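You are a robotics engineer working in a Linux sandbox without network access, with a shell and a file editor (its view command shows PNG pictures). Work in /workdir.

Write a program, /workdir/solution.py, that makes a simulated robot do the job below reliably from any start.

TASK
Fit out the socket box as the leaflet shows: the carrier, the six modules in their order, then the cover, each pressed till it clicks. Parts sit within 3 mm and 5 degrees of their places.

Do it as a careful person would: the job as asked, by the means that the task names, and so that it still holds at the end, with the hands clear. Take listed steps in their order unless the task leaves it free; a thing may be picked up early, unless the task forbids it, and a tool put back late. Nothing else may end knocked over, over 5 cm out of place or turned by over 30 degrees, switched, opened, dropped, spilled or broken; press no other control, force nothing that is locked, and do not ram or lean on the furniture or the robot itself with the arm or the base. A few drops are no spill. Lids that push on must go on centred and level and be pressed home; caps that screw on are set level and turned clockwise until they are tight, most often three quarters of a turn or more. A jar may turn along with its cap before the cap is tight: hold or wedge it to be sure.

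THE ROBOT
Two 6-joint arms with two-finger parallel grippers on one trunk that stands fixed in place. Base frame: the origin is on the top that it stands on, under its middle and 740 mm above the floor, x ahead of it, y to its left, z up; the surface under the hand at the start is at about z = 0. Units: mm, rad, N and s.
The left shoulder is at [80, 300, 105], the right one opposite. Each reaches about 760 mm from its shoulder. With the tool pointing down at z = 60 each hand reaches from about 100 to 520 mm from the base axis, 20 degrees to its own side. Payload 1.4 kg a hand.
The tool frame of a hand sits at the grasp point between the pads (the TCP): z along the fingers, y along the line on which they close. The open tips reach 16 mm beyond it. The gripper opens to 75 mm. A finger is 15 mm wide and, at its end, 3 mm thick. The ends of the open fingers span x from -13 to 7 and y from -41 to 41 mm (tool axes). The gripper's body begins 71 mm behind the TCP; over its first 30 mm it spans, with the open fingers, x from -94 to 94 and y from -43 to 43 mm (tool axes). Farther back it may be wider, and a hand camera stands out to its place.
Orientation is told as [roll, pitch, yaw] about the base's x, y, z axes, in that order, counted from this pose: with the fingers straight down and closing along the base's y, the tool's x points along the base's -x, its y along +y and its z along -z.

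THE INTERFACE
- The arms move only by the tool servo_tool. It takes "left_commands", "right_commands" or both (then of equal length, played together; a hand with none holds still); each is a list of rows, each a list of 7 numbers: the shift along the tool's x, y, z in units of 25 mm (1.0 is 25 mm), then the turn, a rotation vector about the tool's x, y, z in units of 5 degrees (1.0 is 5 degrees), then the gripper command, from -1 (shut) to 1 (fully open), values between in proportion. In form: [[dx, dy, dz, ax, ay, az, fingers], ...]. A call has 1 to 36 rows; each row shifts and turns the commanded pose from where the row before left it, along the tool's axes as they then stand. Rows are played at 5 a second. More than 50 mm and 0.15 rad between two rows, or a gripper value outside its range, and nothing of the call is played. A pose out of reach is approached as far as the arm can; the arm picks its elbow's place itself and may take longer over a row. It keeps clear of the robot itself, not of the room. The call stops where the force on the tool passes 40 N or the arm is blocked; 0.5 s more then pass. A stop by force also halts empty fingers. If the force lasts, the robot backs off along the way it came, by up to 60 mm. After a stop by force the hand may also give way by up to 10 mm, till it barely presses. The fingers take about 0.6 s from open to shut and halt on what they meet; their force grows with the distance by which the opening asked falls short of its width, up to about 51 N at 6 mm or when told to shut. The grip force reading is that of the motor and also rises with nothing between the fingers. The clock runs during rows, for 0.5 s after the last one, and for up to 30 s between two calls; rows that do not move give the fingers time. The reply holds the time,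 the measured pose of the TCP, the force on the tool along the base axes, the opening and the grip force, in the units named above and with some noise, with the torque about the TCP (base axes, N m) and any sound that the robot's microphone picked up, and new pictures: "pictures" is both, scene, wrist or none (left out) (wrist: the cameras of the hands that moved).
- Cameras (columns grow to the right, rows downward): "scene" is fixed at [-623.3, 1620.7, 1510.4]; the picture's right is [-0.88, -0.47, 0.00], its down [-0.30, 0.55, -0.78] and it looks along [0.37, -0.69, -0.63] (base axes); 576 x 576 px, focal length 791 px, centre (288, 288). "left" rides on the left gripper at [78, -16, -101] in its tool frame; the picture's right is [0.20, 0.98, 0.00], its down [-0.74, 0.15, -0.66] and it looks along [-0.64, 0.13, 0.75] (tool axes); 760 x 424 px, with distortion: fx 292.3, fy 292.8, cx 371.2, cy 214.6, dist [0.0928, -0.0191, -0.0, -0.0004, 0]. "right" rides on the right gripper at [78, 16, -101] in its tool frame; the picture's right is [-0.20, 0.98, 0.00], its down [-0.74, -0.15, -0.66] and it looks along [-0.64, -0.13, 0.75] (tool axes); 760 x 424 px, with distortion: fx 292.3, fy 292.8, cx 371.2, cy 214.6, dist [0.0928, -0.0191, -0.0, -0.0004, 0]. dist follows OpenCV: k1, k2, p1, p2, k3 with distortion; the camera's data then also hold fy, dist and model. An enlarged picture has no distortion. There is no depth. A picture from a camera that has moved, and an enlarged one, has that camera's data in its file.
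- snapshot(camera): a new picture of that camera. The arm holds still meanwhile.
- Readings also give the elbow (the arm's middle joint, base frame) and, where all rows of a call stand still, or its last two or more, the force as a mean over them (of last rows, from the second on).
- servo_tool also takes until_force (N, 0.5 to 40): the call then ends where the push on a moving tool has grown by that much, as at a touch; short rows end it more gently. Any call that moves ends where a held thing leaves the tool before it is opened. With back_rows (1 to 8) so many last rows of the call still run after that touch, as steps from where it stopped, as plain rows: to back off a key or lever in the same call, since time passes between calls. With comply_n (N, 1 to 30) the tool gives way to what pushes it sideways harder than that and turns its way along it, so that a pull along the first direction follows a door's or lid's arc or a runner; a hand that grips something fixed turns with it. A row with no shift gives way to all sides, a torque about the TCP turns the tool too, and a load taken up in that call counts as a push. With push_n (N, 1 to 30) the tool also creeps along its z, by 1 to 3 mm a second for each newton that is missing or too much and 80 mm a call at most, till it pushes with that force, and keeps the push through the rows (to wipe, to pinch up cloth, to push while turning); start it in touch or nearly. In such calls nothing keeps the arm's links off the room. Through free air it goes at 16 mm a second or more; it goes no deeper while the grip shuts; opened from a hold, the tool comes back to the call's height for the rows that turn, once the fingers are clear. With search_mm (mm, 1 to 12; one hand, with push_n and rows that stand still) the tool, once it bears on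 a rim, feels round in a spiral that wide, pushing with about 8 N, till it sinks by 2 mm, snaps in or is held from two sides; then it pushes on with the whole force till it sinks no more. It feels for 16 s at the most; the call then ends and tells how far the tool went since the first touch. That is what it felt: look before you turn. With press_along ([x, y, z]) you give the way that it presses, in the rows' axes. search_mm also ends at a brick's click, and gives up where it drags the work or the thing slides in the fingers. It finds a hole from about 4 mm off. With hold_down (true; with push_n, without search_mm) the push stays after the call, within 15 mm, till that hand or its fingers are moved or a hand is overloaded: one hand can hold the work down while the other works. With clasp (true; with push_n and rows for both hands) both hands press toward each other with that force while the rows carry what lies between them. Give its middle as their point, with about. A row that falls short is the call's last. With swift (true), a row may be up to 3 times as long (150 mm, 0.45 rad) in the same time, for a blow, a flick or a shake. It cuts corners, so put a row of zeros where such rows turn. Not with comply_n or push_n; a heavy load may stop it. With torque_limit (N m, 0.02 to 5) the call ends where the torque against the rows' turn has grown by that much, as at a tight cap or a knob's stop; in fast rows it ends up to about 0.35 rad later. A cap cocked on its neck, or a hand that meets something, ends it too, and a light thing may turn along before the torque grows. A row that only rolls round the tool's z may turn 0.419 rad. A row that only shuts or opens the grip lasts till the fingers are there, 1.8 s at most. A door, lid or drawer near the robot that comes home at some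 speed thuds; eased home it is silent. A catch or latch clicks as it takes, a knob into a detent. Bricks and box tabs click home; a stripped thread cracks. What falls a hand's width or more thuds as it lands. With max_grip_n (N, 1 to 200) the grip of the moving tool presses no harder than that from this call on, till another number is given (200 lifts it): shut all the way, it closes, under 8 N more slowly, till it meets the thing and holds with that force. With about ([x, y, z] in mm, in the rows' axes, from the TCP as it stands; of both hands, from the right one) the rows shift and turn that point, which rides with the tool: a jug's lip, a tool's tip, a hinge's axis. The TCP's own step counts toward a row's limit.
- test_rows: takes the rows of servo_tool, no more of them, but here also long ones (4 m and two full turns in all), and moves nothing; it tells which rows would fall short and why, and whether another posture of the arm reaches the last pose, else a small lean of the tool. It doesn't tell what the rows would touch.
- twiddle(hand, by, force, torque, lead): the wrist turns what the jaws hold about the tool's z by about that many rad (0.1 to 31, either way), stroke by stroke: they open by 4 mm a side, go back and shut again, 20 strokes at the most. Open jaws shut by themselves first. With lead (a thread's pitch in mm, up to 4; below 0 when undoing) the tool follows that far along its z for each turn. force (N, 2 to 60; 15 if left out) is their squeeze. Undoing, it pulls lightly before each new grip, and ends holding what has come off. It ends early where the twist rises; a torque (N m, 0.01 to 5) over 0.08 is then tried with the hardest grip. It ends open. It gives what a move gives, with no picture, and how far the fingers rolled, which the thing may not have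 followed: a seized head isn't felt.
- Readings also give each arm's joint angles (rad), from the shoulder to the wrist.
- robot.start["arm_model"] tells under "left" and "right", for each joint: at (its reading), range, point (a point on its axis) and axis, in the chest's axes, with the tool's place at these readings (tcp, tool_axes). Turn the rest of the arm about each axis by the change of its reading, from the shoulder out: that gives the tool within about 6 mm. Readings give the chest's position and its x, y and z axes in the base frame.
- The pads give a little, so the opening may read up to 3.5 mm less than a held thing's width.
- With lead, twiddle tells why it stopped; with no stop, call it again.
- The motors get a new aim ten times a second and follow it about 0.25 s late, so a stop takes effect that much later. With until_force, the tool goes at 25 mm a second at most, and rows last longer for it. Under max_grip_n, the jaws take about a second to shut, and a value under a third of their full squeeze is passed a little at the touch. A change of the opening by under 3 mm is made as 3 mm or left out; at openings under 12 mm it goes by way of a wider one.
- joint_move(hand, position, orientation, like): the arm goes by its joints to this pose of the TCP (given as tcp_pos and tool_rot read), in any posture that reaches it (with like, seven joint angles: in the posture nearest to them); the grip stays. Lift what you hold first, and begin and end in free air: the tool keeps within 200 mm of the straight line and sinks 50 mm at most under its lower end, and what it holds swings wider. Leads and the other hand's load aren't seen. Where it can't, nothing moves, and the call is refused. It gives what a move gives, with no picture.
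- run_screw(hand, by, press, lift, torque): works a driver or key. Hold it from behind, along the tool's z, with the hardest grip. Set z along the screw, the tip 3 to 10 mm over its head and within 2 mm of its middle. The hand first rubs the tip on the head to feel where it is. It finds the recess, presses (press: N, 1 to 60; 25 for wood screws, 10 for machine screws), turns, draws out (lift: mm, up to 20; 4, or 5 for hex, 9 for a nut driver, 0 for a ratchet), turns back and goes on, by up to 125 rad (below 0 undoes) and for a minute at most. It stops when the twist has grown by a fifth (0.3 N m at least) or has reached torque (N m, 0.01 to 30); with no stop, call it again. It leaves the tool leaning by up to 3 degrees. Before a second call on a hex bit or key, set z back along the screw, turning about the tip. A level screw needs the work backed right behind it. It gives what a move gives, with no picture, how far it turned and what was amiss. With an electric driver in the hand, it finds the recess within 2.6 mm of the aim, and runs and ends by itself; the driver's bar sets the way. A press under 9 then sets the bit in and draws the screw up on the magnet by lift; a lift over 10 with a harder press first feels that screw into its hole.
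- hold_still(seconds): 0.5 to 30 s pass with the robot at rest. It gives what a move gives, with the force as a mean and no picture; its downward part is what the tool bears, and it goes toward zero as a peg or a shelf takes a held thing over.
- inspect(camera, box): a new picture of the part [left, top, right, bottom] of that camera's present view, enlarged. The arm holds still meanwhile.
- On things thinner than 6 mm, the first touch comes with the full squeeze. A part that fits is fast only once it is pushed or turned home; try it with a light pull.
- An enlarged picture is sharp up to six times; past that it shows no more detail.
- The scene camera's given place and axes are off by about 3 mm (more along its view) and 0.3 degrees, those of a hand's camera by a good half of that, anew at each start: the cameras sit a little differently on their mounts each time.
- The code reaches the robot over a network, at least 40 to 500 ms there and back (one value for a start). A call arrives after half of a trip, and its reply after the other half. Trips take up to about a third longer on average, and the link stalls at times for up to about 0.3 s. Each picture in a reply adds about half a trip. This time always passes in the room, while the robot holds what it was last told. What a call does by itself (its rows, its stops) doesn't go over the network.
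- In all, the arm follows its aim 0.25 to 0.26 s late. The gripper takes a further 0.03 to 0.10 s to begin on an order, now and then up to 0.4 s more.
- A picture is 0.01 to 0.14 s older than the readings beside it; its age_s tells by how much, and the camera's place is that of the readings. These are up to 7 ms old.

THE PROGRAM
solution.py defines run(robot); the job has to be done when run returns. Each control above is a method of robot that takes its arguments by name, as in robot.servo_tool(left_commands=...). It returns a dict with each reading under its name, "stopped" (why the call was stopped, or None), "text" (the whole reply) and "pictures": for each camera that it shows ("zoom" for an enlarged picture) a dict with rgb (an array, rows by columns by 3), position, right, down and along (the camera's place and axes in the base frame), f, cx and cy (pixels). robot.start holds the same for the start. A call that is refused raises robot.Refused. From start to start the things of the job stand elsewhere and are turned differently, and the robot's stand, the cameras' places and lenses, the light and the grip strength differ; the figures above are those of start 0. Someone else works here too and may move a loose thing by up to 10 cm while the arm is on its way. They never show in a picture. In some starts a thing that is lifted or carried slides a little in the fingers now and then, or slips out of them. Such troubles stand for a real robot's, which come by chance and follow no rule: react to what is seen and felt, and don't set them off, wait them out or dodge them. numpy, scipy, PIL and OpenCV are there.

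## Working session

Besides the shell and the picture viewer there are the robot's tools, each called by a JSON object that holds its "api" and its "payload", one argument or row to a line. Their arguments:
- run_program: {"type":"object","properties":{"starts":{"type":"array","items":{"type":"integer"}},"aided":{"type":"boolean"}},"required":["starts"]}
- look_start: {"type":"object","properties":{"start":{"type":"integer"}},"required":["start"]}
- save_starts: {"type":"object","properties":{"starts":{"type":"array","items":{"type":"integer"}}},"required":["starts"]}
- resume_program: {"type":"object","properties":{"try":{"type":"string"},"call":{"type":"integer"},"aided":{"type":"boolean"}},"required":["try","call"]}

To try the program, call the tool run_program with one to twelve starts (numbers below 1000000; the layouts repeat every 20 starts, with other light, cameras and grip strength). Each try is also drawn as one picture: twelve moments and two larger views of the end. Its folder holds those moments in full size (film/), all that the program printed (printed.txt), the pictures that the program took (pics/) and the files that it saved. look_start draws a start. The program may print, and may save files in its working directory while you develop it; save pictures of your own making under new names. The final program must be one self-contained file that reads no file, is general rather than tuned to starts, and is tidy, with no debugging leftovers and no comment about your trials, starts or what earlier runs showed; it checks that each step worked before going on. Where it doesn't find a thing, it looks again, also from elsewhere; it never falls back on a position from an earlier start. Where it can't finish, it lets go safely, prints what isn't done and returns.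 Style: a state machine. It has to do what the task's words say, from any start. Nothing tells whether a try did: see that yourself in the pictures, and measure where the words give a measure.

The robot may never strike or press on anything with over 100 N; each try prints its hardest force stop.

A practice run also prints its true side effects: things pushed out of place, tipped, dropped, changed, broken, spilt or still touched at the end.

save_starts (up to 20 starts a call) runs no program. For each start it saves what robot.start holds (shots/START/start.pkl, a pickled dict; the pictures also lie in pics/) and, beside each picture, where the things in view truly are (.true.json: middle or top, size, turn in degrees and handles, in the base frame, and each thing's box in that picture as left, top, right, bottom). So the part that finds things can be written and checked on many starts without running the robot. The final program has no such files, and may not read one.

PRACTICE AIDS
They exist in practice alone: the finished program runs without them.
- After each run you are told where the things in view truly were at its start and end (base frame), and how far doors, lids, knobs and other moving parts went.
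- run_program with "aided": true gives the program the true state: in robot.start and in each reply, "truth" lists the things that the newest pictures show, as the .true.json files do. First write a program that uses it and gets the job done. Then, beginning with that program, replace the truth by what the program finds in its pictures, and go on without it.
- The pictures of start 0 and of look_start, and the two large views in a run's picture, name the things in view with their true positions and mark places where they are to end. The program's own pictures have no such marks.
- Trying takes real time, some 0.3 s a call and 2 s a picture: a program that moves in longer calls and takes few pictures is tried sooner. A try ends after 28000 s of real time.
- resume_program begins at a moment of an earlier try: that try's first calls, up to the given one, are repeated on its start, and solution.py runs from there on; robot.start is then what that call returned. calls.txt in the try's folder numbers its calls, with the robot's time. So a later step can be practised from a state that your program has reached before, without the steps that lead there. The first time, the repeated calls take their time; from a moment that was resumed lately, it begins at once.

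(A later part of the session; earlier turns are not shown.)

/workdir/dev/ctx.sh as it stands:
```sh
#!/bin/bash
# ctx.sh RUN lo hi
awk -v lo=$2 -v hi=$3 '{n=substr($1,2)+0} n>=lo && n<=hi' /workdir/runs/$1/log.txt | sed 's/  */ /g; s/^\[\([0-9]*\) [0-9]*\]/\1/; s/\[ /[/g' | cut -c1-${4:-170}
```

{"api": "run_program", "payload": {
  "starts": [81,90,91,92,93,94,95,96,97,98,99,100],
  "aided": true
}}

```text
start 81: the program ran to its end; ended at 1329 s after 841 calls; force stops 1, the hardest at 40 N; side effects: none; picture: runs/035_start81/film.png
truly, at the start (base frame, mm): socket box middle [315.0, 24.0, 29.0], turned -130.0 degrees; carrier frame middle [238.0, 281.0, 16.0], turned 144.0 degrees; white power socket middle [400.0, -332.0, 28.0], turned 165.0 degrees; black rocker module middle [229.0, -170.0, 20.0], turned 163.0 degrees; yellow charger module middle [293.0, -194.0, 20.0], turned 120.0 degrees; green pilot light middle [380.0, -195.0, 29.0], turned -90.0 degrees; blue dimmer module middle [336.0, -291.0, 20.0], turned 12.0 degrees; red power socket middle [254.0, -275.0, 28.0], turned 135.0 degrees; cover frame middle [439.0, 385.0, 19.0], turned 54.0 degrees; socket cover board middle [333.0, 322.0, 5.0], turned -93.0 degrees; socket module board middle [330.0, -270.0, 5.0], turned -90.0 degrees; socket strip leaflet middle [574.0, 39.0, 133.0], turned -88.0 degrees
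truly, at the end (base frame, mm): socket box middle [315.0, 24.0, 29.0], turned -130.0 degrees; carrier frame middle [315.0, 24.0, 59.0], turned 50.0 degrees; white power socket middle [360.0, 77.0, 61.0], turned -130.0 degrees; black rocker module middle [338.0, 51.0, 62.0], turned 50.0 degrees; yellow charger module middle [322.0, 33.0, 61.0], turned -130.0 degrees; green pilot light middle [307.0, 15.0, 63.0], turned 50.0 degrees; blue dimmer module middle [292.0, -3.0, 64.0], turned -130.0 degrees; red power socket middle [270.0, -30.0, 61.0], turned -130.0 degrees; cover frame middle [315.0, 24.0, 68.0], turned 50.0 degrees; socket cover board middle [333.0, 322.0, 5.0], turned -93.0 degrees; socket module board middle [330.0, -270.0, 5.0], turned -90.0 degrees
141 approach DEV DROP carrier from [245. 233.  96.]
346 approach DEV DROP black rocker from [ 408. -177.  142.]
521 pick DEV DROP green pilot light from [ 383. -192.   98.]
657 lower the blue dimmer did not go in
699 pick DEV DROP red socket from [ 255. -272.   97.]
All parts are fitted.
JUDGE ok 11111111 states {'survey': 1, 'pick': 17, 'approach': 11, 'search': 4, 'set_down': 5}

start 90: the program ran to its end; ended at 1014 s after 619 calls; force stops 0; side effects: none; picture: runs/035_start90/film.png
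truly, at the start (base frame, mm): socket box middle [304.0, -31.0, 29.0], turned -8.0 degrees; carrier frame middle [228.0, 200.0, 16.0], turned -177.0 degrees; white power socket middle [226.0, -247.0, 28.0], turned -75.0 degrees; black rocker module middle [312.0, -377.0, 20.0], turned -143.0 degrees; yellow charger module middle [268.0, -436.0, 20.0], turned -13.0 degrees; green pilot light middle [436.0, -337.0, 17.0], turned 2.0 degrees; blue dimmer module middle [346.0, -287.0, 20.0], turned 78.0 degrees; red power socket middle [213.0, -333.0, 25.0], turned -78.0 degrees; cover frame middle [344.0, 401.0, 19.0], turned -98.0 degrees; socket cover board middle [321.0, 309.0, 5.0], turned -83.0 degrees; socket module board middle [326.0, -321.0, 5.0], turned -85.0 degrees; socket strip leaflet middle [564.0, -80.0, 133.0], turned -90.0 degrees
truly, at the end (base frame, mm): socket box middle [304.0, -31.0, 29.0], turned -8.0 degrees; carrier frame middle [304.0, -31.0, 59.0], turned 172.0 degrees; white power socket middle [234.0, -21.0, 61.0], turned -8.0 degrees; black rocker module middle [269.0, -26.0, 62.0], turned 171.0 degrees; yellow charger module middle [292.0, -30.0, 61.0], turned 172.0 degrees; green pilot light middle [315.0, -33.0, 62.0], turned 172.0 degrees; blue dimmer module middle [338.0, -36.0, 64.0], turned 172.0 degrees; red power socket middle [373.0, -42.0, 61.0], turned -8.0 degrees; cover frame middle [304.0, -31.0, 68.0], turned 172.0 degrees; socket module board middle [326.0, -321.0, 5.0], turned -85.0 degrees; socket cover board middle [321.0, 309.0, 5.0], turned -83.0 degrees
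288 set_down DEV DROP yellow charger from [ 260. -409.   92.]
All parts are fitted.
JUDGE ok 11111111 states {'survey': 1, 'pick': 13, 'approach': 8, 'set_down': 5, 'search': 1}

start 91: the program ran to its end; ended at 1457 s after 586 calls; force stops 0; side effects: none; picture: runs/035_start91/film.png
truly, at the start (base frame, mm): socket box middle [283.0, 165.0, 29.0], turned -172.0 degrees; carrier frame middle [279.0, 538.0, 16.0], turned -85.0 degrees; white power socket middle [329.0, -166.0, 28.0], turned -4.0 degrees; black rocker module middle [238.0, 41.0, 20.0], turned 89.0 degrees; yellow charger module middle [229.0, -154.0, 20.0], turned -55.0 degrees; green pilot light middle [260.0, -6.0, 20.0], turned 93.0 degrees; blue dimmer module middle [397.0, -130.0, 20.0], turned -10.0 degrees; red power socket middle [417.0, -15.0, 28.0], turned -33.0 degrees; cover frame middle [398.0, 602.0, 17.0], turned -81.0 degrees; socket strip leaflet middle [576.0, 210.0, 133.0], turned -87.0 degrees; socket cover board middle [318.0, 502.0, 5.0], turned -80.0 degrees; socket module board middle [323.0, -70.0, 5.0], turned -95.0 degrees
truly, at the end (base frame, mm): socket box middle [283.0, 165.0, 29.0], turned -172.0 degrees; carrier frame middle [395.0, 216.0, 49.0], turned -137.0 degrees; white power socket middle [329.0, -166.0, 28.0], turned -4.0 degrees; black rocker module middle [238.0, 41.0, 20.0], turned 89.0 degrees; green pilot light middle [260.0, -6.0, 20.0], turned 93.0 degrees; blue dimmer module middle [397.0, -130.0, 20.0], turned -10.0 degrees; cover frame middle [398.0, 602.0, 17.0], turned -81.0 degrees; socket cover board middle [318.0, 502.0, 5.0], turned -80.0 degrees
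136 approach DEV DROP carrier from [381. 211. 150.]
197 search the carrier is not in sight
295 search the carrier is not in sight
388 search the carrier is not in sight
487 search the carrier is not in sight
583 search the carrier is not in sight
Not fitted: carrier, white socket, black rocker, yellow charger, green pilot light, blue dimmer, red socket, cover.
JUDGE ['carrier [-118.   -34.9] -55.0 yaw 35.0 tilt 27', 'white socket [ 70.5 334.2] -33.0 yaw -12.0 tilt 0', 'black rocker [ 97.1 116.5] -36.0 yaw 81.0 tilt 82', 'yellow charger [109.6 308.4] -35.0 yaw -63.0 tilt 85', 'green pilot light [ 34.8 166.1] -35.0 yaw 85.0 tilt 85', 'blue dimmer [-107.1  308. ] -35.0 yaw -18.0 tilt 85', 'red socket [-177.6  196.9] -33.0 yaw -41.0 tilt 0', 'cover [-174.7 -416.7] -58.0 yaw -89.0 tilt 7'] 00000000 states {'survey': 1, 'pick': 1, 'approach': 1, 'search': 5}

start 92: the program ran to its end; ended at 2764 s after 1914 calls; force stops 1, the hardest at 40 N; side effects: none; picture: runs/035_start92/film.png
truly, at the start (base frame, mm): socket box middle [294.0, 161.0, 29.0], turned -175.0 degrees; carrier frame middle [219.0, 474.0, 14.0], turned 97.0 degrees; white power socket middle [449.0, -149.0, 25.0], turned -177.0 degrees; black rocker module middle [328.0, 32.0, 20.0], turned -120.0 degrees; yellow charger module middle [267.0, -188.0, 18.0], turned -82.0 degrees; green pilot light middle [426.0, -26.0, 20.0], turned -129.0 degrees; blue dimmer module middle [259.0, -122.0, 20.0], turned -118.0 degrees; red power socket middle [288.0, -68.0, 28.0], turned -92.0 degrees; cover frame middle [391.0, 621.0, 19.0], turned -43.0 degrees; socket strip leaflet middle [571.0, 262.0, 133.0], turned -88.0 degrees; socket module board middle [338.0, -73.0, 5.0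], turned -92.0 degrees; socket cover board middle [321.0, 543.0, 5.0], turned -86.0 degrees
truly, at the end (base frame, mm): socket box middle [293.0, 160.0, 29.0], turned -175.0 degrees; carrier frame middle [272.0, 158.0, 62.0], turned 6.0 degrees; white power socket middle [448.0, -149.0, 25.0], turned -178.0 degrees; black rocker module middle [328.0, 32.0, 20.0], turned -120.0 degrees; yellow charger module middle [267.0, -189.0, 18.0], turned -81.0 degrees; green pilot light middle [426.0, -26.0, 20.0], turned -129.0 degrees; blue dimmer module middle [259.0, -122.0, 20.0], turned -118.0 degrees; cover frame middle [391.0, 621.0, 19.0], turned -43.0 degrees; socket cover board middle [321.0, 543.0, 5.0], turned -86.0 degrees
70 survey the box is not where it was
201 approach DEV DROP carrier from [344. 252. 110.]
272 lower the carrier did not go in
376 lower the carrier did not go in
444 pick the fingers did not close on the carrier
528 pick the fingers did not close on the carrier
621 pick stopped in row 3 (left hand): the held thing left the tool; the commanded pose is now the 
840 pick stopped in row 3 (left hand): the held thing left the tool; the commanded pose is now the 
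927 press the carrier did not go in
961 press the carrier did not go in
988 press the carrier did not go in
1101 pick stopped in row 3 (left hand): the force on the tool passed its limit at 40 N (the readings
1231 pick the fingers did not close on the carrier
1274 press the carrier did not go in
1306 press the carrier did not go in
1378 pick the fingers did not close on the carrier
1464 pick stopped in row 4 (left hand): the held thing left the tool; the commanded pose is now the 
1591 pick the fingers did not close on the carrier
1691 pick stopped in row 4 (left hand): the held thing left the tool; the commanded pose is now the 
1800 pick the fingers did not close on the carrier
1888 pick the fingers did not close on the carrier
1911 approach the carrier is not in the fingers
The left arm could not clear away: the carrier is not in the fingers.
Not fitted: carrier, white socket, black rocker, yellow charger, green pilot light, blue dimmer, red socket, cover.
JUDGE ['carrier [21.1  0.2] 0.0 yaw 1.0 tilt 2', 'white socket [-57.5 321.3] -43.0 yaw -3.0 tilt 20', 'black rocker [ 11.5 130.6] -35.0 yaw 55.0 tilt 85', 'yellow charger [ 68.1 345.4] -45.0 yaw -86.0 tilt 68', 'green pilot light [-128.   196.9] -35.0 yaw 46.0 tilt 85', 'blue dimmer [ 23.2 278. ] -35.0 yaw 57.0 tilt 85', 'red socket [-45.1 226.7] -33.0 yaw 83.0 tilt 0', 'cover [-137.8 -450.7] -49.0 yaw -48.0 tilt 0'] 00000000 states {'survey': 2, 'pick': 29, 'approach': 23, 'search': 6, 'tap': 27, 'set_down': 1}

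start 93: the program ran to its end; ended at 1546 s after 804 calls; force stops 0; side effects: none; picture: runs/035_start93/film.png
truly, at the start (base frame, mm): socket box middle [257.0, 17.0, 29.0], turned -143.0 degrees; carrier frame middle [286.0, 380.0, 16.0], turned -103.0 degrees; white power socket middle [406.0, -174.0, 28.0], turned 47.0 degrees; black rocker module middle [248.0, -217.0, 20.0], turned -145.0 degrees; yellow charger module middle [376.0, -333.0, 20.0], turned 142.0 degrees; green pilot light middle [383.0, -250.0, 20.0], turned 39.0 degrees; blue dimmer module middle [452.0, -250.0, 16.0], turned 2.0 degrees; red power socket middle [279.0, -290.0, 28.0], turned 73.0 degrees; cover frame middle [416.0, 378.0, 19.0], turned -77.0 degrees; socket module board middle [336.0, -270.0, 5.0], turned -88.0 degrees; socket cover board middle [315.0, 319.0, 5.0], turned -93.0 degrees; socket strip leaflet middle [578.0, 11.0, 133.0], turned -88.0 degrees
truly, at the end (base frame, mm): socket box middle [257.0, 17.0, 29.0], turned -143.0 degrees; carrier frame middle [257.0, 17.0, 59.0], turned 37.0 degrees; white power socket middle [313.0, 59.0, 61.0], turned 37.0 degrees; black rocker module middle [285.0, 38.0, 62.0], turned -143.0 degrees; yellow charger module middle [266.0, 24.0, 61.0], turned -143.0 degrees; green pilot light middle [247.0, 10.0, 62.0], turned -143.0 degrees; blue dimmer module middle [228.0, -4.0, 64.0], turned -143.0 degrees; red power socket middle [201.0, -26.0, 61.0], turned -143.0 degrees; cover frame middle [257.0, 17.0, 68.0], turned 37.0 degrees; socket cover board middle [315.0, 319.0, 5.0], turned -93.0 degrees; socket module board middle [336.0, -270.0, 5.0], turned -88.0 degrees
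139 approach DEV DROP carrier from [279. 294. 136.]
443 approach DEV DROP green pilot light from [286. -40. 150.]
579 set_down DEV DROP blue dimmer from [ 364. -298.  110.]
687 pick DEV DROP red socket from [ 280. -290.   86.]
All parts are fitted.
JUDGE ok 11111111 states {'survey': 1, 'pick': 19, 'approach': 10, 'search': 4, 'set_down': 8}

start 94: the program ran to its end; ended at 1707 s after 889 calls; force stops 3, the hardest at 41 N; side effects: none; picture: runs/035_start94/film.png
truly, at the start (base frame, mm): socket box middle [211.0, 62.0, 29.0], turned -34.0 degrees; carrier frame middle [209.0, 408.0, 16.0], turned -88.0 degrees; white power socket middle [300.0, -309.0, 28.0], turned -106.0 degrees; black rocker module middle [274.0, -142.0, 20.0], turned 13.0 degrees; yellow charger module middle [216.0, -342.0, 18.0], turned -88.0 degrees; green pilot light middle [381.0, -182.0, 20.0], turned -23.0 degrees; blue dimmer module middle [383.0, -257.0, 20.0], turned -69.0 degrees; red power socket middle [211.0, -218.0, 28.0], turned -129.0 degrees; cover frame middle [366.0, 434.0, 19.0], turned -20.0 degrees; socket module board middle [284.0, -226.0, 5.0], turned -88.0 degrees; socket cover board middle [264.0, 381.0, 5.0], turned -85.0 degrees; socket strip leaflet middle [527.0, 72.0, 133.0], turned -88.0 degrees
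truly, at the end (base frame, mm): socket box middle [211.0, 62.0, 29.0], turned -34.0 degrees; carrier frame middle [211.0, 62.0, 59.0], turned 146.0 degrees; white power socket middle [154.0, 102.0, 61.0], turned -34.0 degrees; black rocker module middle [182.0, 82.0, 62.0], turned -34.0 degrees; yellow charger module middle [202.0, 69.0, 61.0], turned 146.0 degrees; green pilot light middle [221.0, 56.0, 62.0], turned 146.0 degrees; blue dimmer module middle [241.0, 42.0, 64.0], turned -34.0 degrees; red power socket middle [269.0, 22.0, 61.0], turned 146.0 degrees; cover frame middle [211.0, 62.0, 68.0], turned -34.0 degrees; socket cover board middle [264.0, 381.0, 5.0], turned -85.0 degrees; socket module board middle [284.0, -226.0, 5.0], turned -88.0 degrees
140 approach DEV DROP carrier from [261. 346.  97.]
297 approach DEV DROP black rocker from [226. 131. 143.]
The press ended early: stopped in row 3 (left hand): the force on the tool passed its limit at 41 N (the readings are from after the stop); the commanded pose is now the measured one.
390 press the black rocker did not go in
The press ended early: stopped in row 3 (left hand): the force on the tool passed its limit at 41 N (the readings are from after the stop); the commanded pose is now the measured one.
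412 press the black rocker did not go in
The press ended early: stopped in row 3 (left hand): the force on the tool passed its limit at 41 N (the readings are from after the stop); the commanded pose is now the measured one.
438 press the black rocker did not go in
704 pick DEV DROP red socket from [ 214. -210.   84.]
806 pick DEV DROP cover from [368. 438.  62.]
All parts are fitted.
JUDGE ok 11111111 states {'survey': 1, 'pick': 20, 'approach': 13, 'search': 4, 'set_down': 7}

start 95: the program ran to its end; ended at 3623 s after 2063 calls; force stops 0; side effects: none; picture: runs/035_start95/film.png
truly, at the start (base frame, mm): socket box middle [227.0, 11.0, 29.0], turned 176.0 degrees; carrier frame middle [183.0, 283.0, 16.0], turned 86.0 degrees; white power socket middle [318.0, -376.0, 28.0], turned 34.0 degrees; black rocker module middle [238.0, -180.0, 20.0], turned -89.0 degrees; yellow charger module middle [263.0, -272.0, 20.0], turned -45.0 degrees; blue dimmer module middle [384.0, -268.0, 18.0], turned -14.0 degrees; red power socket middle [197.0, -298.0, 28.0], turned -171.0 degrees; cover frame middle [389.0, 345.0, 18.0], turned 171.0 degrees; socket cover board middle [273.0, 293.0, 5.0], turned -88.0 degrees; socket module board middle [278.0, -280.0, 5.0], turned -91.0 degrees; socket strip leaflet middle [527.0, -1.0, 133.0], turned -91.0 degrees
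truly, at the end (base frame, mm): socket box middle [228.0, 4.0, 29.0], turned 173.0 degrees; carrier frame middle [228.0, 4.0, 59.0], turned -7.0 degrees; white power socket middle [297.0, -5.0, 61.0], turned -8.0 degrees; yellow charger module middle [239.0, 2.0, 61.0], turned -8.0 degrees; green pilot light middle [216.0, 5.0, 62.0], turned 173.0 degrees; blue dimmer module middle [193.0, 8.0, 64.0], turned -8.0 degrees; red power socket middle [158.0, 13.0, 61.0], turned 172.0 degrees; cover frame middle [138.0, -132.0, 10.0], turned 0.0 degrees; socket cover board middle [273.0, 293.0, 5.0], turned -88.0 degrees; socket module board middle [277.0, -280.0, 5.0], turned -91.0 degrees
146 approach DEV DROP carrier from [209. 136. 107.]
288 pick DEV DROP black rocker from [ 240. -159.   68.]
503 pick DEV DROP green pilot light from [ 330. -145.   78.]
644 pick DEV DROP blue dimmer from [ 401. -268.   68.]
825 approach DEV DROP red socket from [221. -89. 140.]
921 approach DEV DROP cover from [220. -58. 150.]
969 pick the cover is not as it was
1026 pick the cover is not as it was
1036 pick the cover is not as it was
1043 pick the cover is not as it was
1099 search the cover is not in sight
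1191 search the cover is not in sight
1282 search the cover is not in sight
1354 pick the cover is not as it was
1422 search the cover is not in sight
1514 search the cover is not in sight
1625 steer the box is not where it was
1784 lower the cover did not go in
1909 lower the cover did not go in
1918 steer the arm fell short
2042 lower the cover did not go in
2051 steer the arm fell short
The right arm could not clear away: the cover is not as it was.
Not fitted: cover.
JUDGE ['cover [ 72.8 146. ] -58.0 yaw 7.0 tilt 180'] 11111110 states {'survey': 1, 'pick': 27, 'approach': 16, 'search': 15, 'set_down': 8, 'tap': 1}

start 96: the program ran to its end; ended at 1151 s after 606 calls; force stops 0; side effects: none; picture: runs/035_start96/film.png
truly, at the start (base frame, mm): socket box middle [308.0, -22.0, 29.0], turned -7.0 degrees; carrier frame middle [247.0, 263.0, 16.0], turned 94.0 degrees; white power socket middle [442.0, -327.0, 25.0], turned -60.0 degrees; black rocker module middle [427.0, -395.0, 20.0], turned 126.0 degrees; yellow charger module middle [345.0, -305.0, 20.0], turned 38.0 degrees; green pilot light middle [408.0, -230.0, 20.0], turned 25.0 degrees; blue dimmer module middle [321.0, -195.0, 16.0], turned 90.0 degrees; red power socket middle [251.0, -315.0, 28.0], turned 22.0 degrees; cover frame middle [361.0, 255.0, 19.0], turned 113.0 degrees; socket module board middle [330.0, -320.0, 5.0], turned -90.0 degrees; socket cover board middle [314.0, 212.0, 5.0], turned -85.0 degrees; socket strip leaflet middle [572.0, 33.0, 133.0], turned -89.0 degrees
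truly, at the end (base frame, mm): socket box middle [308.0, -22.0, 29.0], turned -7.0 degrees; carrier frame middle [308.0, -22.0, 59.0], turned 172.0 degrees; white power socket middle [239.0, -13.0, 61.0], turned -8.0 degrees; black rocker module middle [273.0, -17.0, 62.0], turned 172.0 degrees; yellow charger module middle [296.0, -21.0, 61.0], turned 172.0 degrees; green pilot light middle [320.0, -24.0, 62.0], turned 173.0 degrees; blue dimmer module middle [343.0, -26.0, 64.0], turned 173.0 degrees; red power socket middle [378.0, -31.0, 61.0], turned 173.0 degrees; cover frame middle [308.0, -22.0, 68.0], turned 172.0 degrees; socket module board middle [330.0, -320.0, 5.0], turned -90.0 degrees; socket cover board middle [314.0, 212.0, 5.0], turned -85.0 degrees
All parts are fitted.
JUDGE ok 11111111 states {'survey': 1, 'pick': 15, 'approach': 8, 'set_down': 7}

start 97: the program ran to its end; ended at 1544 s after 877 calls; force stops 1, the hardest at 40 N; side effects: none; picture: runs/035_start97/film.png
truly, at the start (base frame, mm): socket box middle [262.0, -22.0, 29.0], turned -95.0 degrees; carrier frame middle [326.0, 217.0, 16.0], turned 169.0 degrees; white power socket middle [400.0, -391.0, 28.0], turned -139.0 degrees; black rocker module middle [226.0, -246.0, 19.0], turned -169.0 degrees; yellow charger module middle [311.0, -394.0, 20.0], turned -111.0 degrees; green pilot light middle [353.0, -218.0, 20.0], turned 9.0 degrees; blue dimmer module middle [425.0, -255.0, 20.0], turned 97.0 degrees; red power socket middle [212.0, -314.0, 24.0], turned 172.0 degrees; cover frame middle [423.0, 299.0, 19.0], turned 178.0 degrees; socket cover board middle [327.0, 309.0, 5.0], turned -95.0 degrees; socket module board middle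 [330.0, -320.0, 5.0], turned -90.0 degrees; socket strip leaflet middle [570.0, -47.0, 133.0], turned -90.0 degrees
truly, at the end (base frame, mm): socket box middle [256.0, -24.0, 29.0], turned -93.0 degrees; carrier frame middle [256.0, -24.0, 59.0], turned 87.0 degrees; white power socket middle [259.0, 46.0, 61.0], turned -93.0 degrees; black rocker module middle [258.0, 11.0, 62.0], turned -93.0 degrees; yellow charger module middle [257.0, -12.0, 61.0], turned -93.0 degrees; green pilot light middle [256.0, -35.0, 62.0], turned -93.0 degrees; blue dimmer module middle [254.0, -59.0, 65.0], turned 87.0 degrees; red power socket middle [252.0, -94.0, 61.0], turned 87.0 degrees; cover frame middle [256.0, -24.0, 68.0], turned 87.0 degrees; socket module board middle [330.0, -320.0, 5.0], turned -90.0 degrees; socket cover board middle [327.0, 309.0, 5.0], turned -95.0 degrees
202 pick DEV DROP carrier from [326. 217.  72.]
259 approach stopped in row 10 (left hand): the held thing left the tool; the commanded pose is now the
360 approach DEV DROP white socket from [ 414. -157.  128.]
534 pick DEV DROP yellow charger from [ 317. -378.   47.]
659 set_down DEV DROP blue dimmer from [ 393. -289.  118.]
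All parts are fitted.
JUDGE ok 11111111 states {'survey': 1, 'search': 5, 'pick': 18, 'approach': 10, 'set_down': 7}

start 98: the program ran to its end; ended at 1878 s after 994 calls; force stops 0; side effects: none; picture: runs/035_start98/film.png
truly, at the start (base frame, mm): socket box middle [248.0, 35.0, 29.0], turned 179.0 degrees; carrier frame middle [212.0, 253.0, 16.0], turned 56.0 degrees; white power socket middle [393.0, -270.0, 25.0], turned -93.0 degrees; black rocker module middle [166.0, -291.0, 17.0], turned -180.0 degrees; yellow charger module middle [249.0, -274.0, 20.0], turned 88.0 degrees; green pilot light middle [299.0, -180.0, 20.0], turned 173.0 degrees; blue dimmer module middle [228.0, -161.0, 20.0], turned 93.0 degrees; red power socket middle [340.0, -100.0, 26.0], turned 138.0 degrees; cover frame middle [333.0, 333.0, 19.0], turned -84.0 degrees; socket cover board middle [282.0, 327.0, 5.0], turned -84.0 degrees; socket module board middle [280.0, -220.0, 5.0], turned -90.0 degrees; socket strip leaflet middle [527.0, 103.0, 133.0], turned -91.0 degrees
truly, at the end (base frame, mm): socket box middle [248.0, 35.0, 29.0], turned 179.0 degrees; carrier frame middle [248.0, 35.0, 59.0], turned 179.0 degrees; white power socket middle [318.0, 33.0, 61.0], turned -1.0 degrees; black rocker module middle [283.0, 34.0, 63.0], turned 179.0 degrees; yellow charger module middle [259.0, 35.0, 61.0], turned -1.0 degrees; green pilot light middle [236.0, 35.0, 62.0], turned -1.0 degrees; blue dimmer module middle [212.0, 36.0, 64.0], turned -1.0 degrees; red power socket middle [178.0, 37.0, 61.0], turned -1.0 degrees; cover frame middle [248.0, 35.0, 68.0], turned -1.0 degrees; socket cover board middle [282.0, 327.0, 5.0],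 turned -84.0 degrees; socket module board middle [280.0, -220.0, 5.0], turned -90.0 degrees
142 approach DEV DROP carrier from [269.   5. 133.]
302 pick the black rocker is not as it was
466 set_down DEV DROP yellow charger from [ 352. -255.  143.]
604 approach DEV DROP green pilot light from [247. 190. 130.]
754 pick DEV DROP blue dimmer from [ 231. -174.   76.]
880 pick DEV DROP red socket from [338. -99.  74.]
All parts are fitted.
JUDGE ok 11111111 states {'survey': 1, 'pick': 22, 'approach': 10, 'search': 6, 'set_down': 9}

start 99: the program ran to its end; ended at 1923 s after 1083 calls; force stops 0; side effects: none; picture: runs/035_start99/film.png
truly, at the start (base frame, mm): socket box middle [289.0, 26.0, 29.0], turned 152.0 degrees; carrier frame middle [221.0, 397.0, 15.0], turned -83.0 degrees; white power socket middle [433.0, -320.0, 28.0], turned 109.0 degrees; black rocker module middle [228.0, -335.0, 17.0], turned -159.0 degrees; yellow charger module middle [298.0, -327.0, 20.0], turned -4.0 degrees; blue dimmer module middle [207.0, -183.0, 16.0], turned -174.0 degrees; red power socket middle [363.0, -215.0, 28.0], turned -47.0 degrees; cover frame middle [438.0, 384.0, 19.0], turned -165.0 degrees; socket cover board middle [329.0, 322.0, 5.0], turned -92.0 degrees; socket module board middle [331.0, -266.0, 5.0], turned -84.0 degrees; socket strip leaflet middle [577.0, 86.0, 133.0], turned -93.0 degrees
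truly, at the end (base frame, mm): socket box middle [289.0, 26.0, 29.0], turned 152.0 degrees; carrier frame middle [289.0, 26.0, 59.0], turned 152.0 degrees; white power socket middle [350.0, -7.0, 61.0], turned 151.0 degrees; black rocker module middle [320.0, 9.0, 62.0], turned 151.0 degrees; yellow charger module middle [299.0, 21.0, 61.0], turned -28.0 degrees; green pilot light middle [278.0, 32.0, 62.0], turned 152.0 degrees; blue dimmer module middle [257.0, 43.0, 64.0], turned 152.0 degrees; red power socket middle [227.0, 60.0, 61.0], turned 151.0 degrees; cover frame middle [289.0, 26.0, 68.0], turned -28.0 degrees; socket cover board middle [329.0, 322.0, 5.0], turned -92.0 degrees; socket module board middle [331.0, -266.0, 5.0], turned -84.0 degrees
126 pick the carrier is not as it was
321 approach DEV DROP black rocker from [366. 188. 126.]
519 approach DEV DROP yellow charger from [349. 258. 134.]
708 set_down DEV DROP blue dimmer from [ 241. -210.   88.]
851 approach DEV DROP red socket from [264. 105. 146.]
992 approach DEV DROP cover from [269.  -1. 150.]
All parts are fitted.
JUDGE ok 11111111 states {'survey': 1, 'pick': 26, 'search': 6, 'approach': 12, 'set_down': 12}

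start 100: the program ran to its end; ended at 2250 s after 1489 calls; force stops 1, the hardest at 40 N; side effects: ss carrier is still touched; picture: runs/035_start100/film.png
truly, at the start (base frame, mm): socket box middle [244.0, 71.0, 29.0], turned -44.0 degrees; carrier frame middle [175.0, 425.0, 16.0], turned -20.0 degrees; white power socket middle [302.0, -226.0, 28.0], turned 18.0 degrees; black rocker module middle [367.0, -287.0, 20.0], turned -16.0 degrees; yellow charger module middle [267.0, -337.0, 20.0], turned -159.0 degrees; green pilot light middle [383.0, -189.0, 20.0], turned 91.0 degrees; blue dimmer module middle [173.0, -153.0, 17.0], turned -180.0 degrees; red power socket middle [173.0, -259.0, 25.0], turned -178.0 degrees; cover frame middle [324.0, 377.0, 19.0], turned -94.0 degrees; socket module board middle [286.0, -246.0, 5.0], turned -90.0 degrees; socket cover board middle [272.0, 381.0, 5.0], turned -94.0 degrees; socket strip leaflet middle [518.0, 85.0, 133.0], turned -91.0 degrees
truly, at the end (base frame, mm): socket box middle [244.0, 71.0, 29.0], turned -43.0 degrees; carrier frame middle [141.0, 475.0, 173.0], turned 65.0 degrees; white power socket middle [302.0, -226.0, 28.0], turned 18.0 degrees; black rocker module middle [367.0, -287.0, 20.0], turned -16.0 degrees; yellow charger module middle [267.0, -337.0, 20.0], turned -159.0 degrees; green pilot light middle [383.0, -189.0, 20.0], turned 91.0 degrees; blue dimmer module middle [173.0, -153.0, 17.0], turned -180.0 degrees; red power socket middle [173.0, -259.0, 25.0], turned -178.0 degrees; cover frame middle [324.0, 377.0, 19.0], turned -94.0 degrees; socket cover board middle [272.0, 381.0, 5.0], turned -94.0 degrees; socket module board middle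 [286.0, -246.0, 5.0], turned -90.0 degrees
138 approach DEV DROP carrier from [291. 118. 125.]
186 choose the carrier is out of reach
191 choose the carrier is out of reach
198 pick the carrier is not as it was
263 verify the carrier is not as it was
306 lower the carrier did not go in
485 pick the carrier is not as it was
568 lower the carrier did not go in
605 press the carrier did not go in
627 press the carrier did not go in
651 press the carrier did not go in
674 press the carrier did not go in
751 pick the fingers did not close on the carrier
843 pick the fingers did not close on the carrier
1069 pick the fingers did not close on the carrier
1161 pick the carrier is not as it was
1176 pick the fingers did not close on the carrier
1264 pick stopped in row 1 (left hand): the force on the tool passed its limit at 40 N (the readings
1281 pick the fingers did not close on the carrier
1301 pick the fingers did not close on the carrier
1410 pick the fingers did not close on the carrier
1486 pick the fingers did not close on the carrier
Not fitted: carrier, white socket, black rocker, yellow charger, green pilot light, blue dimmer, red socket, cover.
JUDGE ['carrier [-350.9  225.2] 108.0 yaw -72.0 tilt 177', 'white socket [ 315.  -177.7] -33.0 yaw 61.0 tilt 0', 'black rocker [ 369.4 -177.9] -35.0 yaw 27.0 tilt 85', 'yellow charger [ 306.8 -282.7] -35.0 yaw 64.0 tilt 85', 'green pilot light [267.2 -95.4] -35.0 yaw -46.0 tilt 85', 'blue dimmer [  65.6 -212.2] -44.0 yaw 43.0 tilt 76', 'red socket [ 103.1 -289.8] -43.0 yaw 45.0 tilt 20', 'cover [-150.2  278.4] -49.0 yaw -51.0 tilt 0'] 00000000 states {'survey': 1, 'pick': 26, 'approach': 19, 'search': 2, 'tap': 20}
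```

```bash
cd /workdir; for r in runs/0[23]*; do [ -f $r/log.txt ] && awk -v r=${r#runs/} '/CHOICE/{c=$4" "$5} /==/{s=$4} /TEXT.*left the tool/{match($0,/row [0-9]+/);print r,$1,c,s,substr($0,RSTART,RLENGTH)}' $r/log.txt; done | grep -v "035_start92\|035_start100"; ls -d runs/0[23]* | wc -l; cat runs/0[23]*/log.txt | grep -c "\] grip"; cat runs/035_start97/calls.txt | sed -n '252,261p' | cut -c1-200
```

```text
020_start10 [129 carrier left pick row 6
020_start4 [261 white socket pick row 6
021_start11 [731 red socket approach row 8
021_start16 [144 carrier left pick row 8
021_start17 [936 red socket approach row 7
022_start18 [520 blue dimmer set_down row 18
024_start50 [172 white socket pick row 9
027_start54 [539 blue dimmer set_down row 5
027_start54 [700 cover left pick row 6
033_start58 [461 blue dimmer set_down row 10
034_start85 [268 white socket approach row 5
034_start85 [666 red socket pick row 6
034_start88 [190 white socket pick row 9
035_start97 [259 carrier left approach row 10
102
1345
252 550.4 s servo_tool
253 551.5 s servo_tool
254 553.5 s servo_tool
255 555.2 s servo_tool
256 557.7 s servo_tool
257 557.8 s inspect
258 559.0 s joint_move
259 562.2 s servo_tool
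260 564.1 s servo_tool
261 565.0 s joint_move
```

```bash
cd /workdir; head -22 runs/035_start92/log.txt | cut -c1-150; dev/ctx.sh 035_start94 295 470 150 | grep -v "== \(rec\|choo\|carry\|appr\|steer\)" | grep -v " box \| over " | head -70
```

```text
[0 0] == survey 
[43 5] BADSIGHT left 0.45 0.84
[43 6] BADSIGHT left 0.57 0.46
[43 6] BADSIGHT left 0.39 0.25
[43 6] BADSIGHT right 0.49 0.93
[53 8] BADSIGHT left 0.38 0.93
[66 10] BADSIGHT right 0.48 0.88
[68 10] BADSIGHT right 0.33 0.93
[70 10] BADSIGHT right 0.58 0.99
[70 10] INTERRUPTED the box is not where it was
[70 10] == recover 
[70 10] == survey 
[108 16] BADSIGHT left 0.63 0.29
[114 17] BADSIGHT left 0.32 0.84
[144 22] BADSIGHT right 0.38 0.93
[152 29] study cover 0.80  [1.6 0.9 3.4] tilt 1/0 yaw 1
[156 34] study carrier 0.51  [ 1.7 -3.5 -0.8] tilt 11/11 yaw -0
[162 36] study yellow 0.72  [ 0.1 -3.4  1.6] tilt 68/68 yaw 2
[166 38] study green 0.76  [ 1.2 -1.1  1.1] tilt 85/85 yaw 1
[170 40] study blue 0.64  [ 1.1 -2.1  0.6] tilt 85/85 yaw -2
[174 42] study red 0.75  [ 1.2 -2.1 -0.5] tilt 1/0 yaw 1
[178 45] study white 0.61  [ 0.3 -1.1  0.8] tilt 22/22 yaw -0
297 INTERRUPTED DEV DROP black rocker from [226. 131. 143.]
297 == search 
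339 study black 0.72 [-1. 2. -1.1] tilt 86/85 yaw 10
339 CHOICE black rocker left cost 12.9 lean 100 tool tilt 14 seat inf
339 == pick 
342 watch black 0.75 [-0.2 0.9 0.9 -0.3 -0.3 -0.3] [0.1 2.4 -0.8] tilt 86/85 yaw 5
345 watch black 0.83 [0.7 -1.2 -0. 0.3 0.2 -0.3] [-0.4 1.3 -1.5] tilt 86/85 yaw 2
347 down [0.5 -0.7 0.8]
348 grip 43.8 44.5
350 hold black 0.79 0.70 [0.1 0.4 0.1 -0.2 0.5 -0. ] inhand [12.6 0.3 10.5] [-0.2 57.3 0.2]
350 carry inf 12.122362235305758
350 == set_down 
353 hold black 0.77 0.77 [0. -0. 0. 0. -0.1 0. ] inhand [12.6 0.2 10.5] [-0.2 57.3 0.2]
359 watch black 0.77 [0.2 -0.6 0.3 0.3 1.9 0.3] [-0.1 1.9 -0.5] tilt 87/85 yaw 3
359 CHOICE black rocker left cost 7.1 lean 50 tool tilt 37 seat inf
359 == pick 
362 watch black 0.83 [2.7 -0.6 -0. 0.2 -0.4 0.3] [-0.8 1.8 -3.2] tilt 87/85 yaw 8
365 watch black 0.84 [-0.5 0.5 0.1 0.2 -0.3 1.2] [-0.3 1.7 -2.6] tilt 86/85 yaw 24
368 down [0.5 0. -0.6]
369 grip 44.1 44.5
371 hold black 0.73 0.21 [11.6 -0.5 2.1 0.1 -24.7 -1.1] inhand [-0.8 0.1 28.3] [-0.9 57.3 0.3]
375 hold black 0.81 0.80 [0.4 0.1 -0.3 -0.2 0.6 -0.1] inhand [-1.1 0.1 28.8] [-1. 57.3 0.4]
383 == lower 
384 lowered False [-0.6 -0.5 8.9 -0.2 -0. 0.1] F [-1.9, 0.7, 12.4] w 43.8
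384 == press black rocker
385 pushed 8 False [-1.7 -1.4 6.7 -0.7 0.1 -0. ] F [-1.8, 0.8, 18.2] w 43.8
386 pushed 14 False [-3.3 -1.7 4.5 -0.7 0.4 -0.1] F [-2.2, 3.2, 24.0] w 43.8
387 pushed 20 False [-4.9 -1.3 2.9 -0.5 0.8 -0.2] F [-3.1, 2.9, 29.3] w 43.8
388 pushed 26 False [-5.7 -1.8 2.3 -0.6 0.9 -0.3] F [-2.8, 3.3, 35.1] w 43.8
389 TEXT stopped in row 3 (left hand): the force on the tool passed its limit at 41 N (the readings are from after the stop); the commanded pose is no
389 lowered False [-1.1 -1.9 8.7 -0.8 -0.5 -0.2] F [-1.2, 1.0, 7.4] w 43.8
390 INTERRUPTED the black rocker did not go in
394 hold black 0.81 0.80 [-0.3 -0. 0.1 0.1 0.1 0.1] inhand [-0.9 0.1 28.5] [-0.9 57.3 0.3]
405 == lower 
406 lowered False [-0.6 -0.8 9. -0.3 -0.2 -0. ] F [-2.8, 0.5, 12.9] w 43.8
406 == press black rocker
407 pushed 8 False [-1.8 -1.5 6.9 -0.5 0.3 -0.1] F [-3.9, 1.0, 18.4] w 43.8
408 pushed 14 False [-3.3 -1.5 4.6 -0.5 0.6 -0.2] F [-4.0, 2.3, 24.3] w 43.8
409 pushed 20 False [-5.1 -1.4 2.8 -0.5 0.9 -0.3] F [-4.4, 2.5, 29.2] w 43.8
410 pushed 26 False [-5.8 -2.2 2.1 -0.5 1.1 -0.4] F [-3.6, 4.4, 34.4] w 43.8
411 TEXT stopped in row 3 (left hand): the force on the tool passed its limit at 41 N (the readings are from after the stop); the commanded pose is no
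411 lowered False [-1.4 -2. 8.3 -0.7 -0.3 -0.3] F [-1.3, 1.2, 7.6] w 43.8
412 INTERRUPTED the black rocker did not go in
416 hold black 0.81 0.79 [0.1 0. -0.1 -0.1 0.3 0.1] inhand [-0.9 0.1 28.6] [-0.8 57.3 0.3]
431 == lower 
432 lowered False [0.1 0.9 8.4 -0.2 -0.1 0. ] F [-2.0, 1.6, 13.2] w 43.8
432 == press black rocker
433 pushed 8 False [-1.5 -0.3 6.4 -0.4 0.2 -0.2] F [-2.2, 2.0, 19.6] w 43.8
434 pushed 14 False [-2.5 -1.1 4.6 -0.5 0.5 -0.2] F [-3.3, 3.5, 24.3] w 43.8
435 pushed 20 False [-4.6 -0.7 2.4 -0.5 1. -0.3] F [-3.7, 3.2, 28.1] w 43.8
436 pushed 26 False [-5.4 -1.2 1.9 -0.6 1.1 -0.5] F [-4.1, 4.7, 35.3] w 43.8
437 TEXT stopped in row 3 (left hand): the force on the tool passed its limit at 41 N (the readings are from after the stop); the commanded pose is no
437 lowered False [-0.7 -1.1 8.4 -0.7 -0.4 -0.3] F [-0.6, 0.5, 6.3] w 43.8
438 INTERRUPTED the black rocker did not go in
438 carry 6.611529689373577 5.584285204580339
438 == set_down 
441 hold black 0.79 0.77 [-0.2 0. -0.1 0.1 0.1 0.3] inhand [-0.7 0.2 28.6] [-0.5 57.3 0.3]
447 watch black 0.79 [0.2 0.1 0.1 -0.1 -0. 0.1] [0.7 1.3 -1.2] tilt 0/0 yaw 0
447 CHOICE black rocker left cost 0.4 lean 0 tool tilt 0 seat 0.34565896951454766
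447 == pick 
450 watch black 0.83 [0.1 -1.3 -1.1 -0.4 1.5 -0.4] [-0.5 0.8 -2.2] tilt 2/0 yaw 0
453 watch black 0.82 [0.6 0.2 -0.1 -0.1 -0. -0.1] [-0.1 0.3 -2.4] tilt 2/0 yaw 0
457 down [-0.8 -0.5 1. ]
458 grip 43.8 44.5
460 hold black 0.79 0.28 [-1. 1.1 0.3 0.4 -0.8 -0. ] inhand [1.4 0.4 22.4] [-0.2 57.3 -0.2]
464 hold black 0.84 0.83 [-0.1 0. 0.3 -0.1 -0.1 -0.1] inhand [1.6 0.4 22.2] [-0.3 57.3 -0.1]
```

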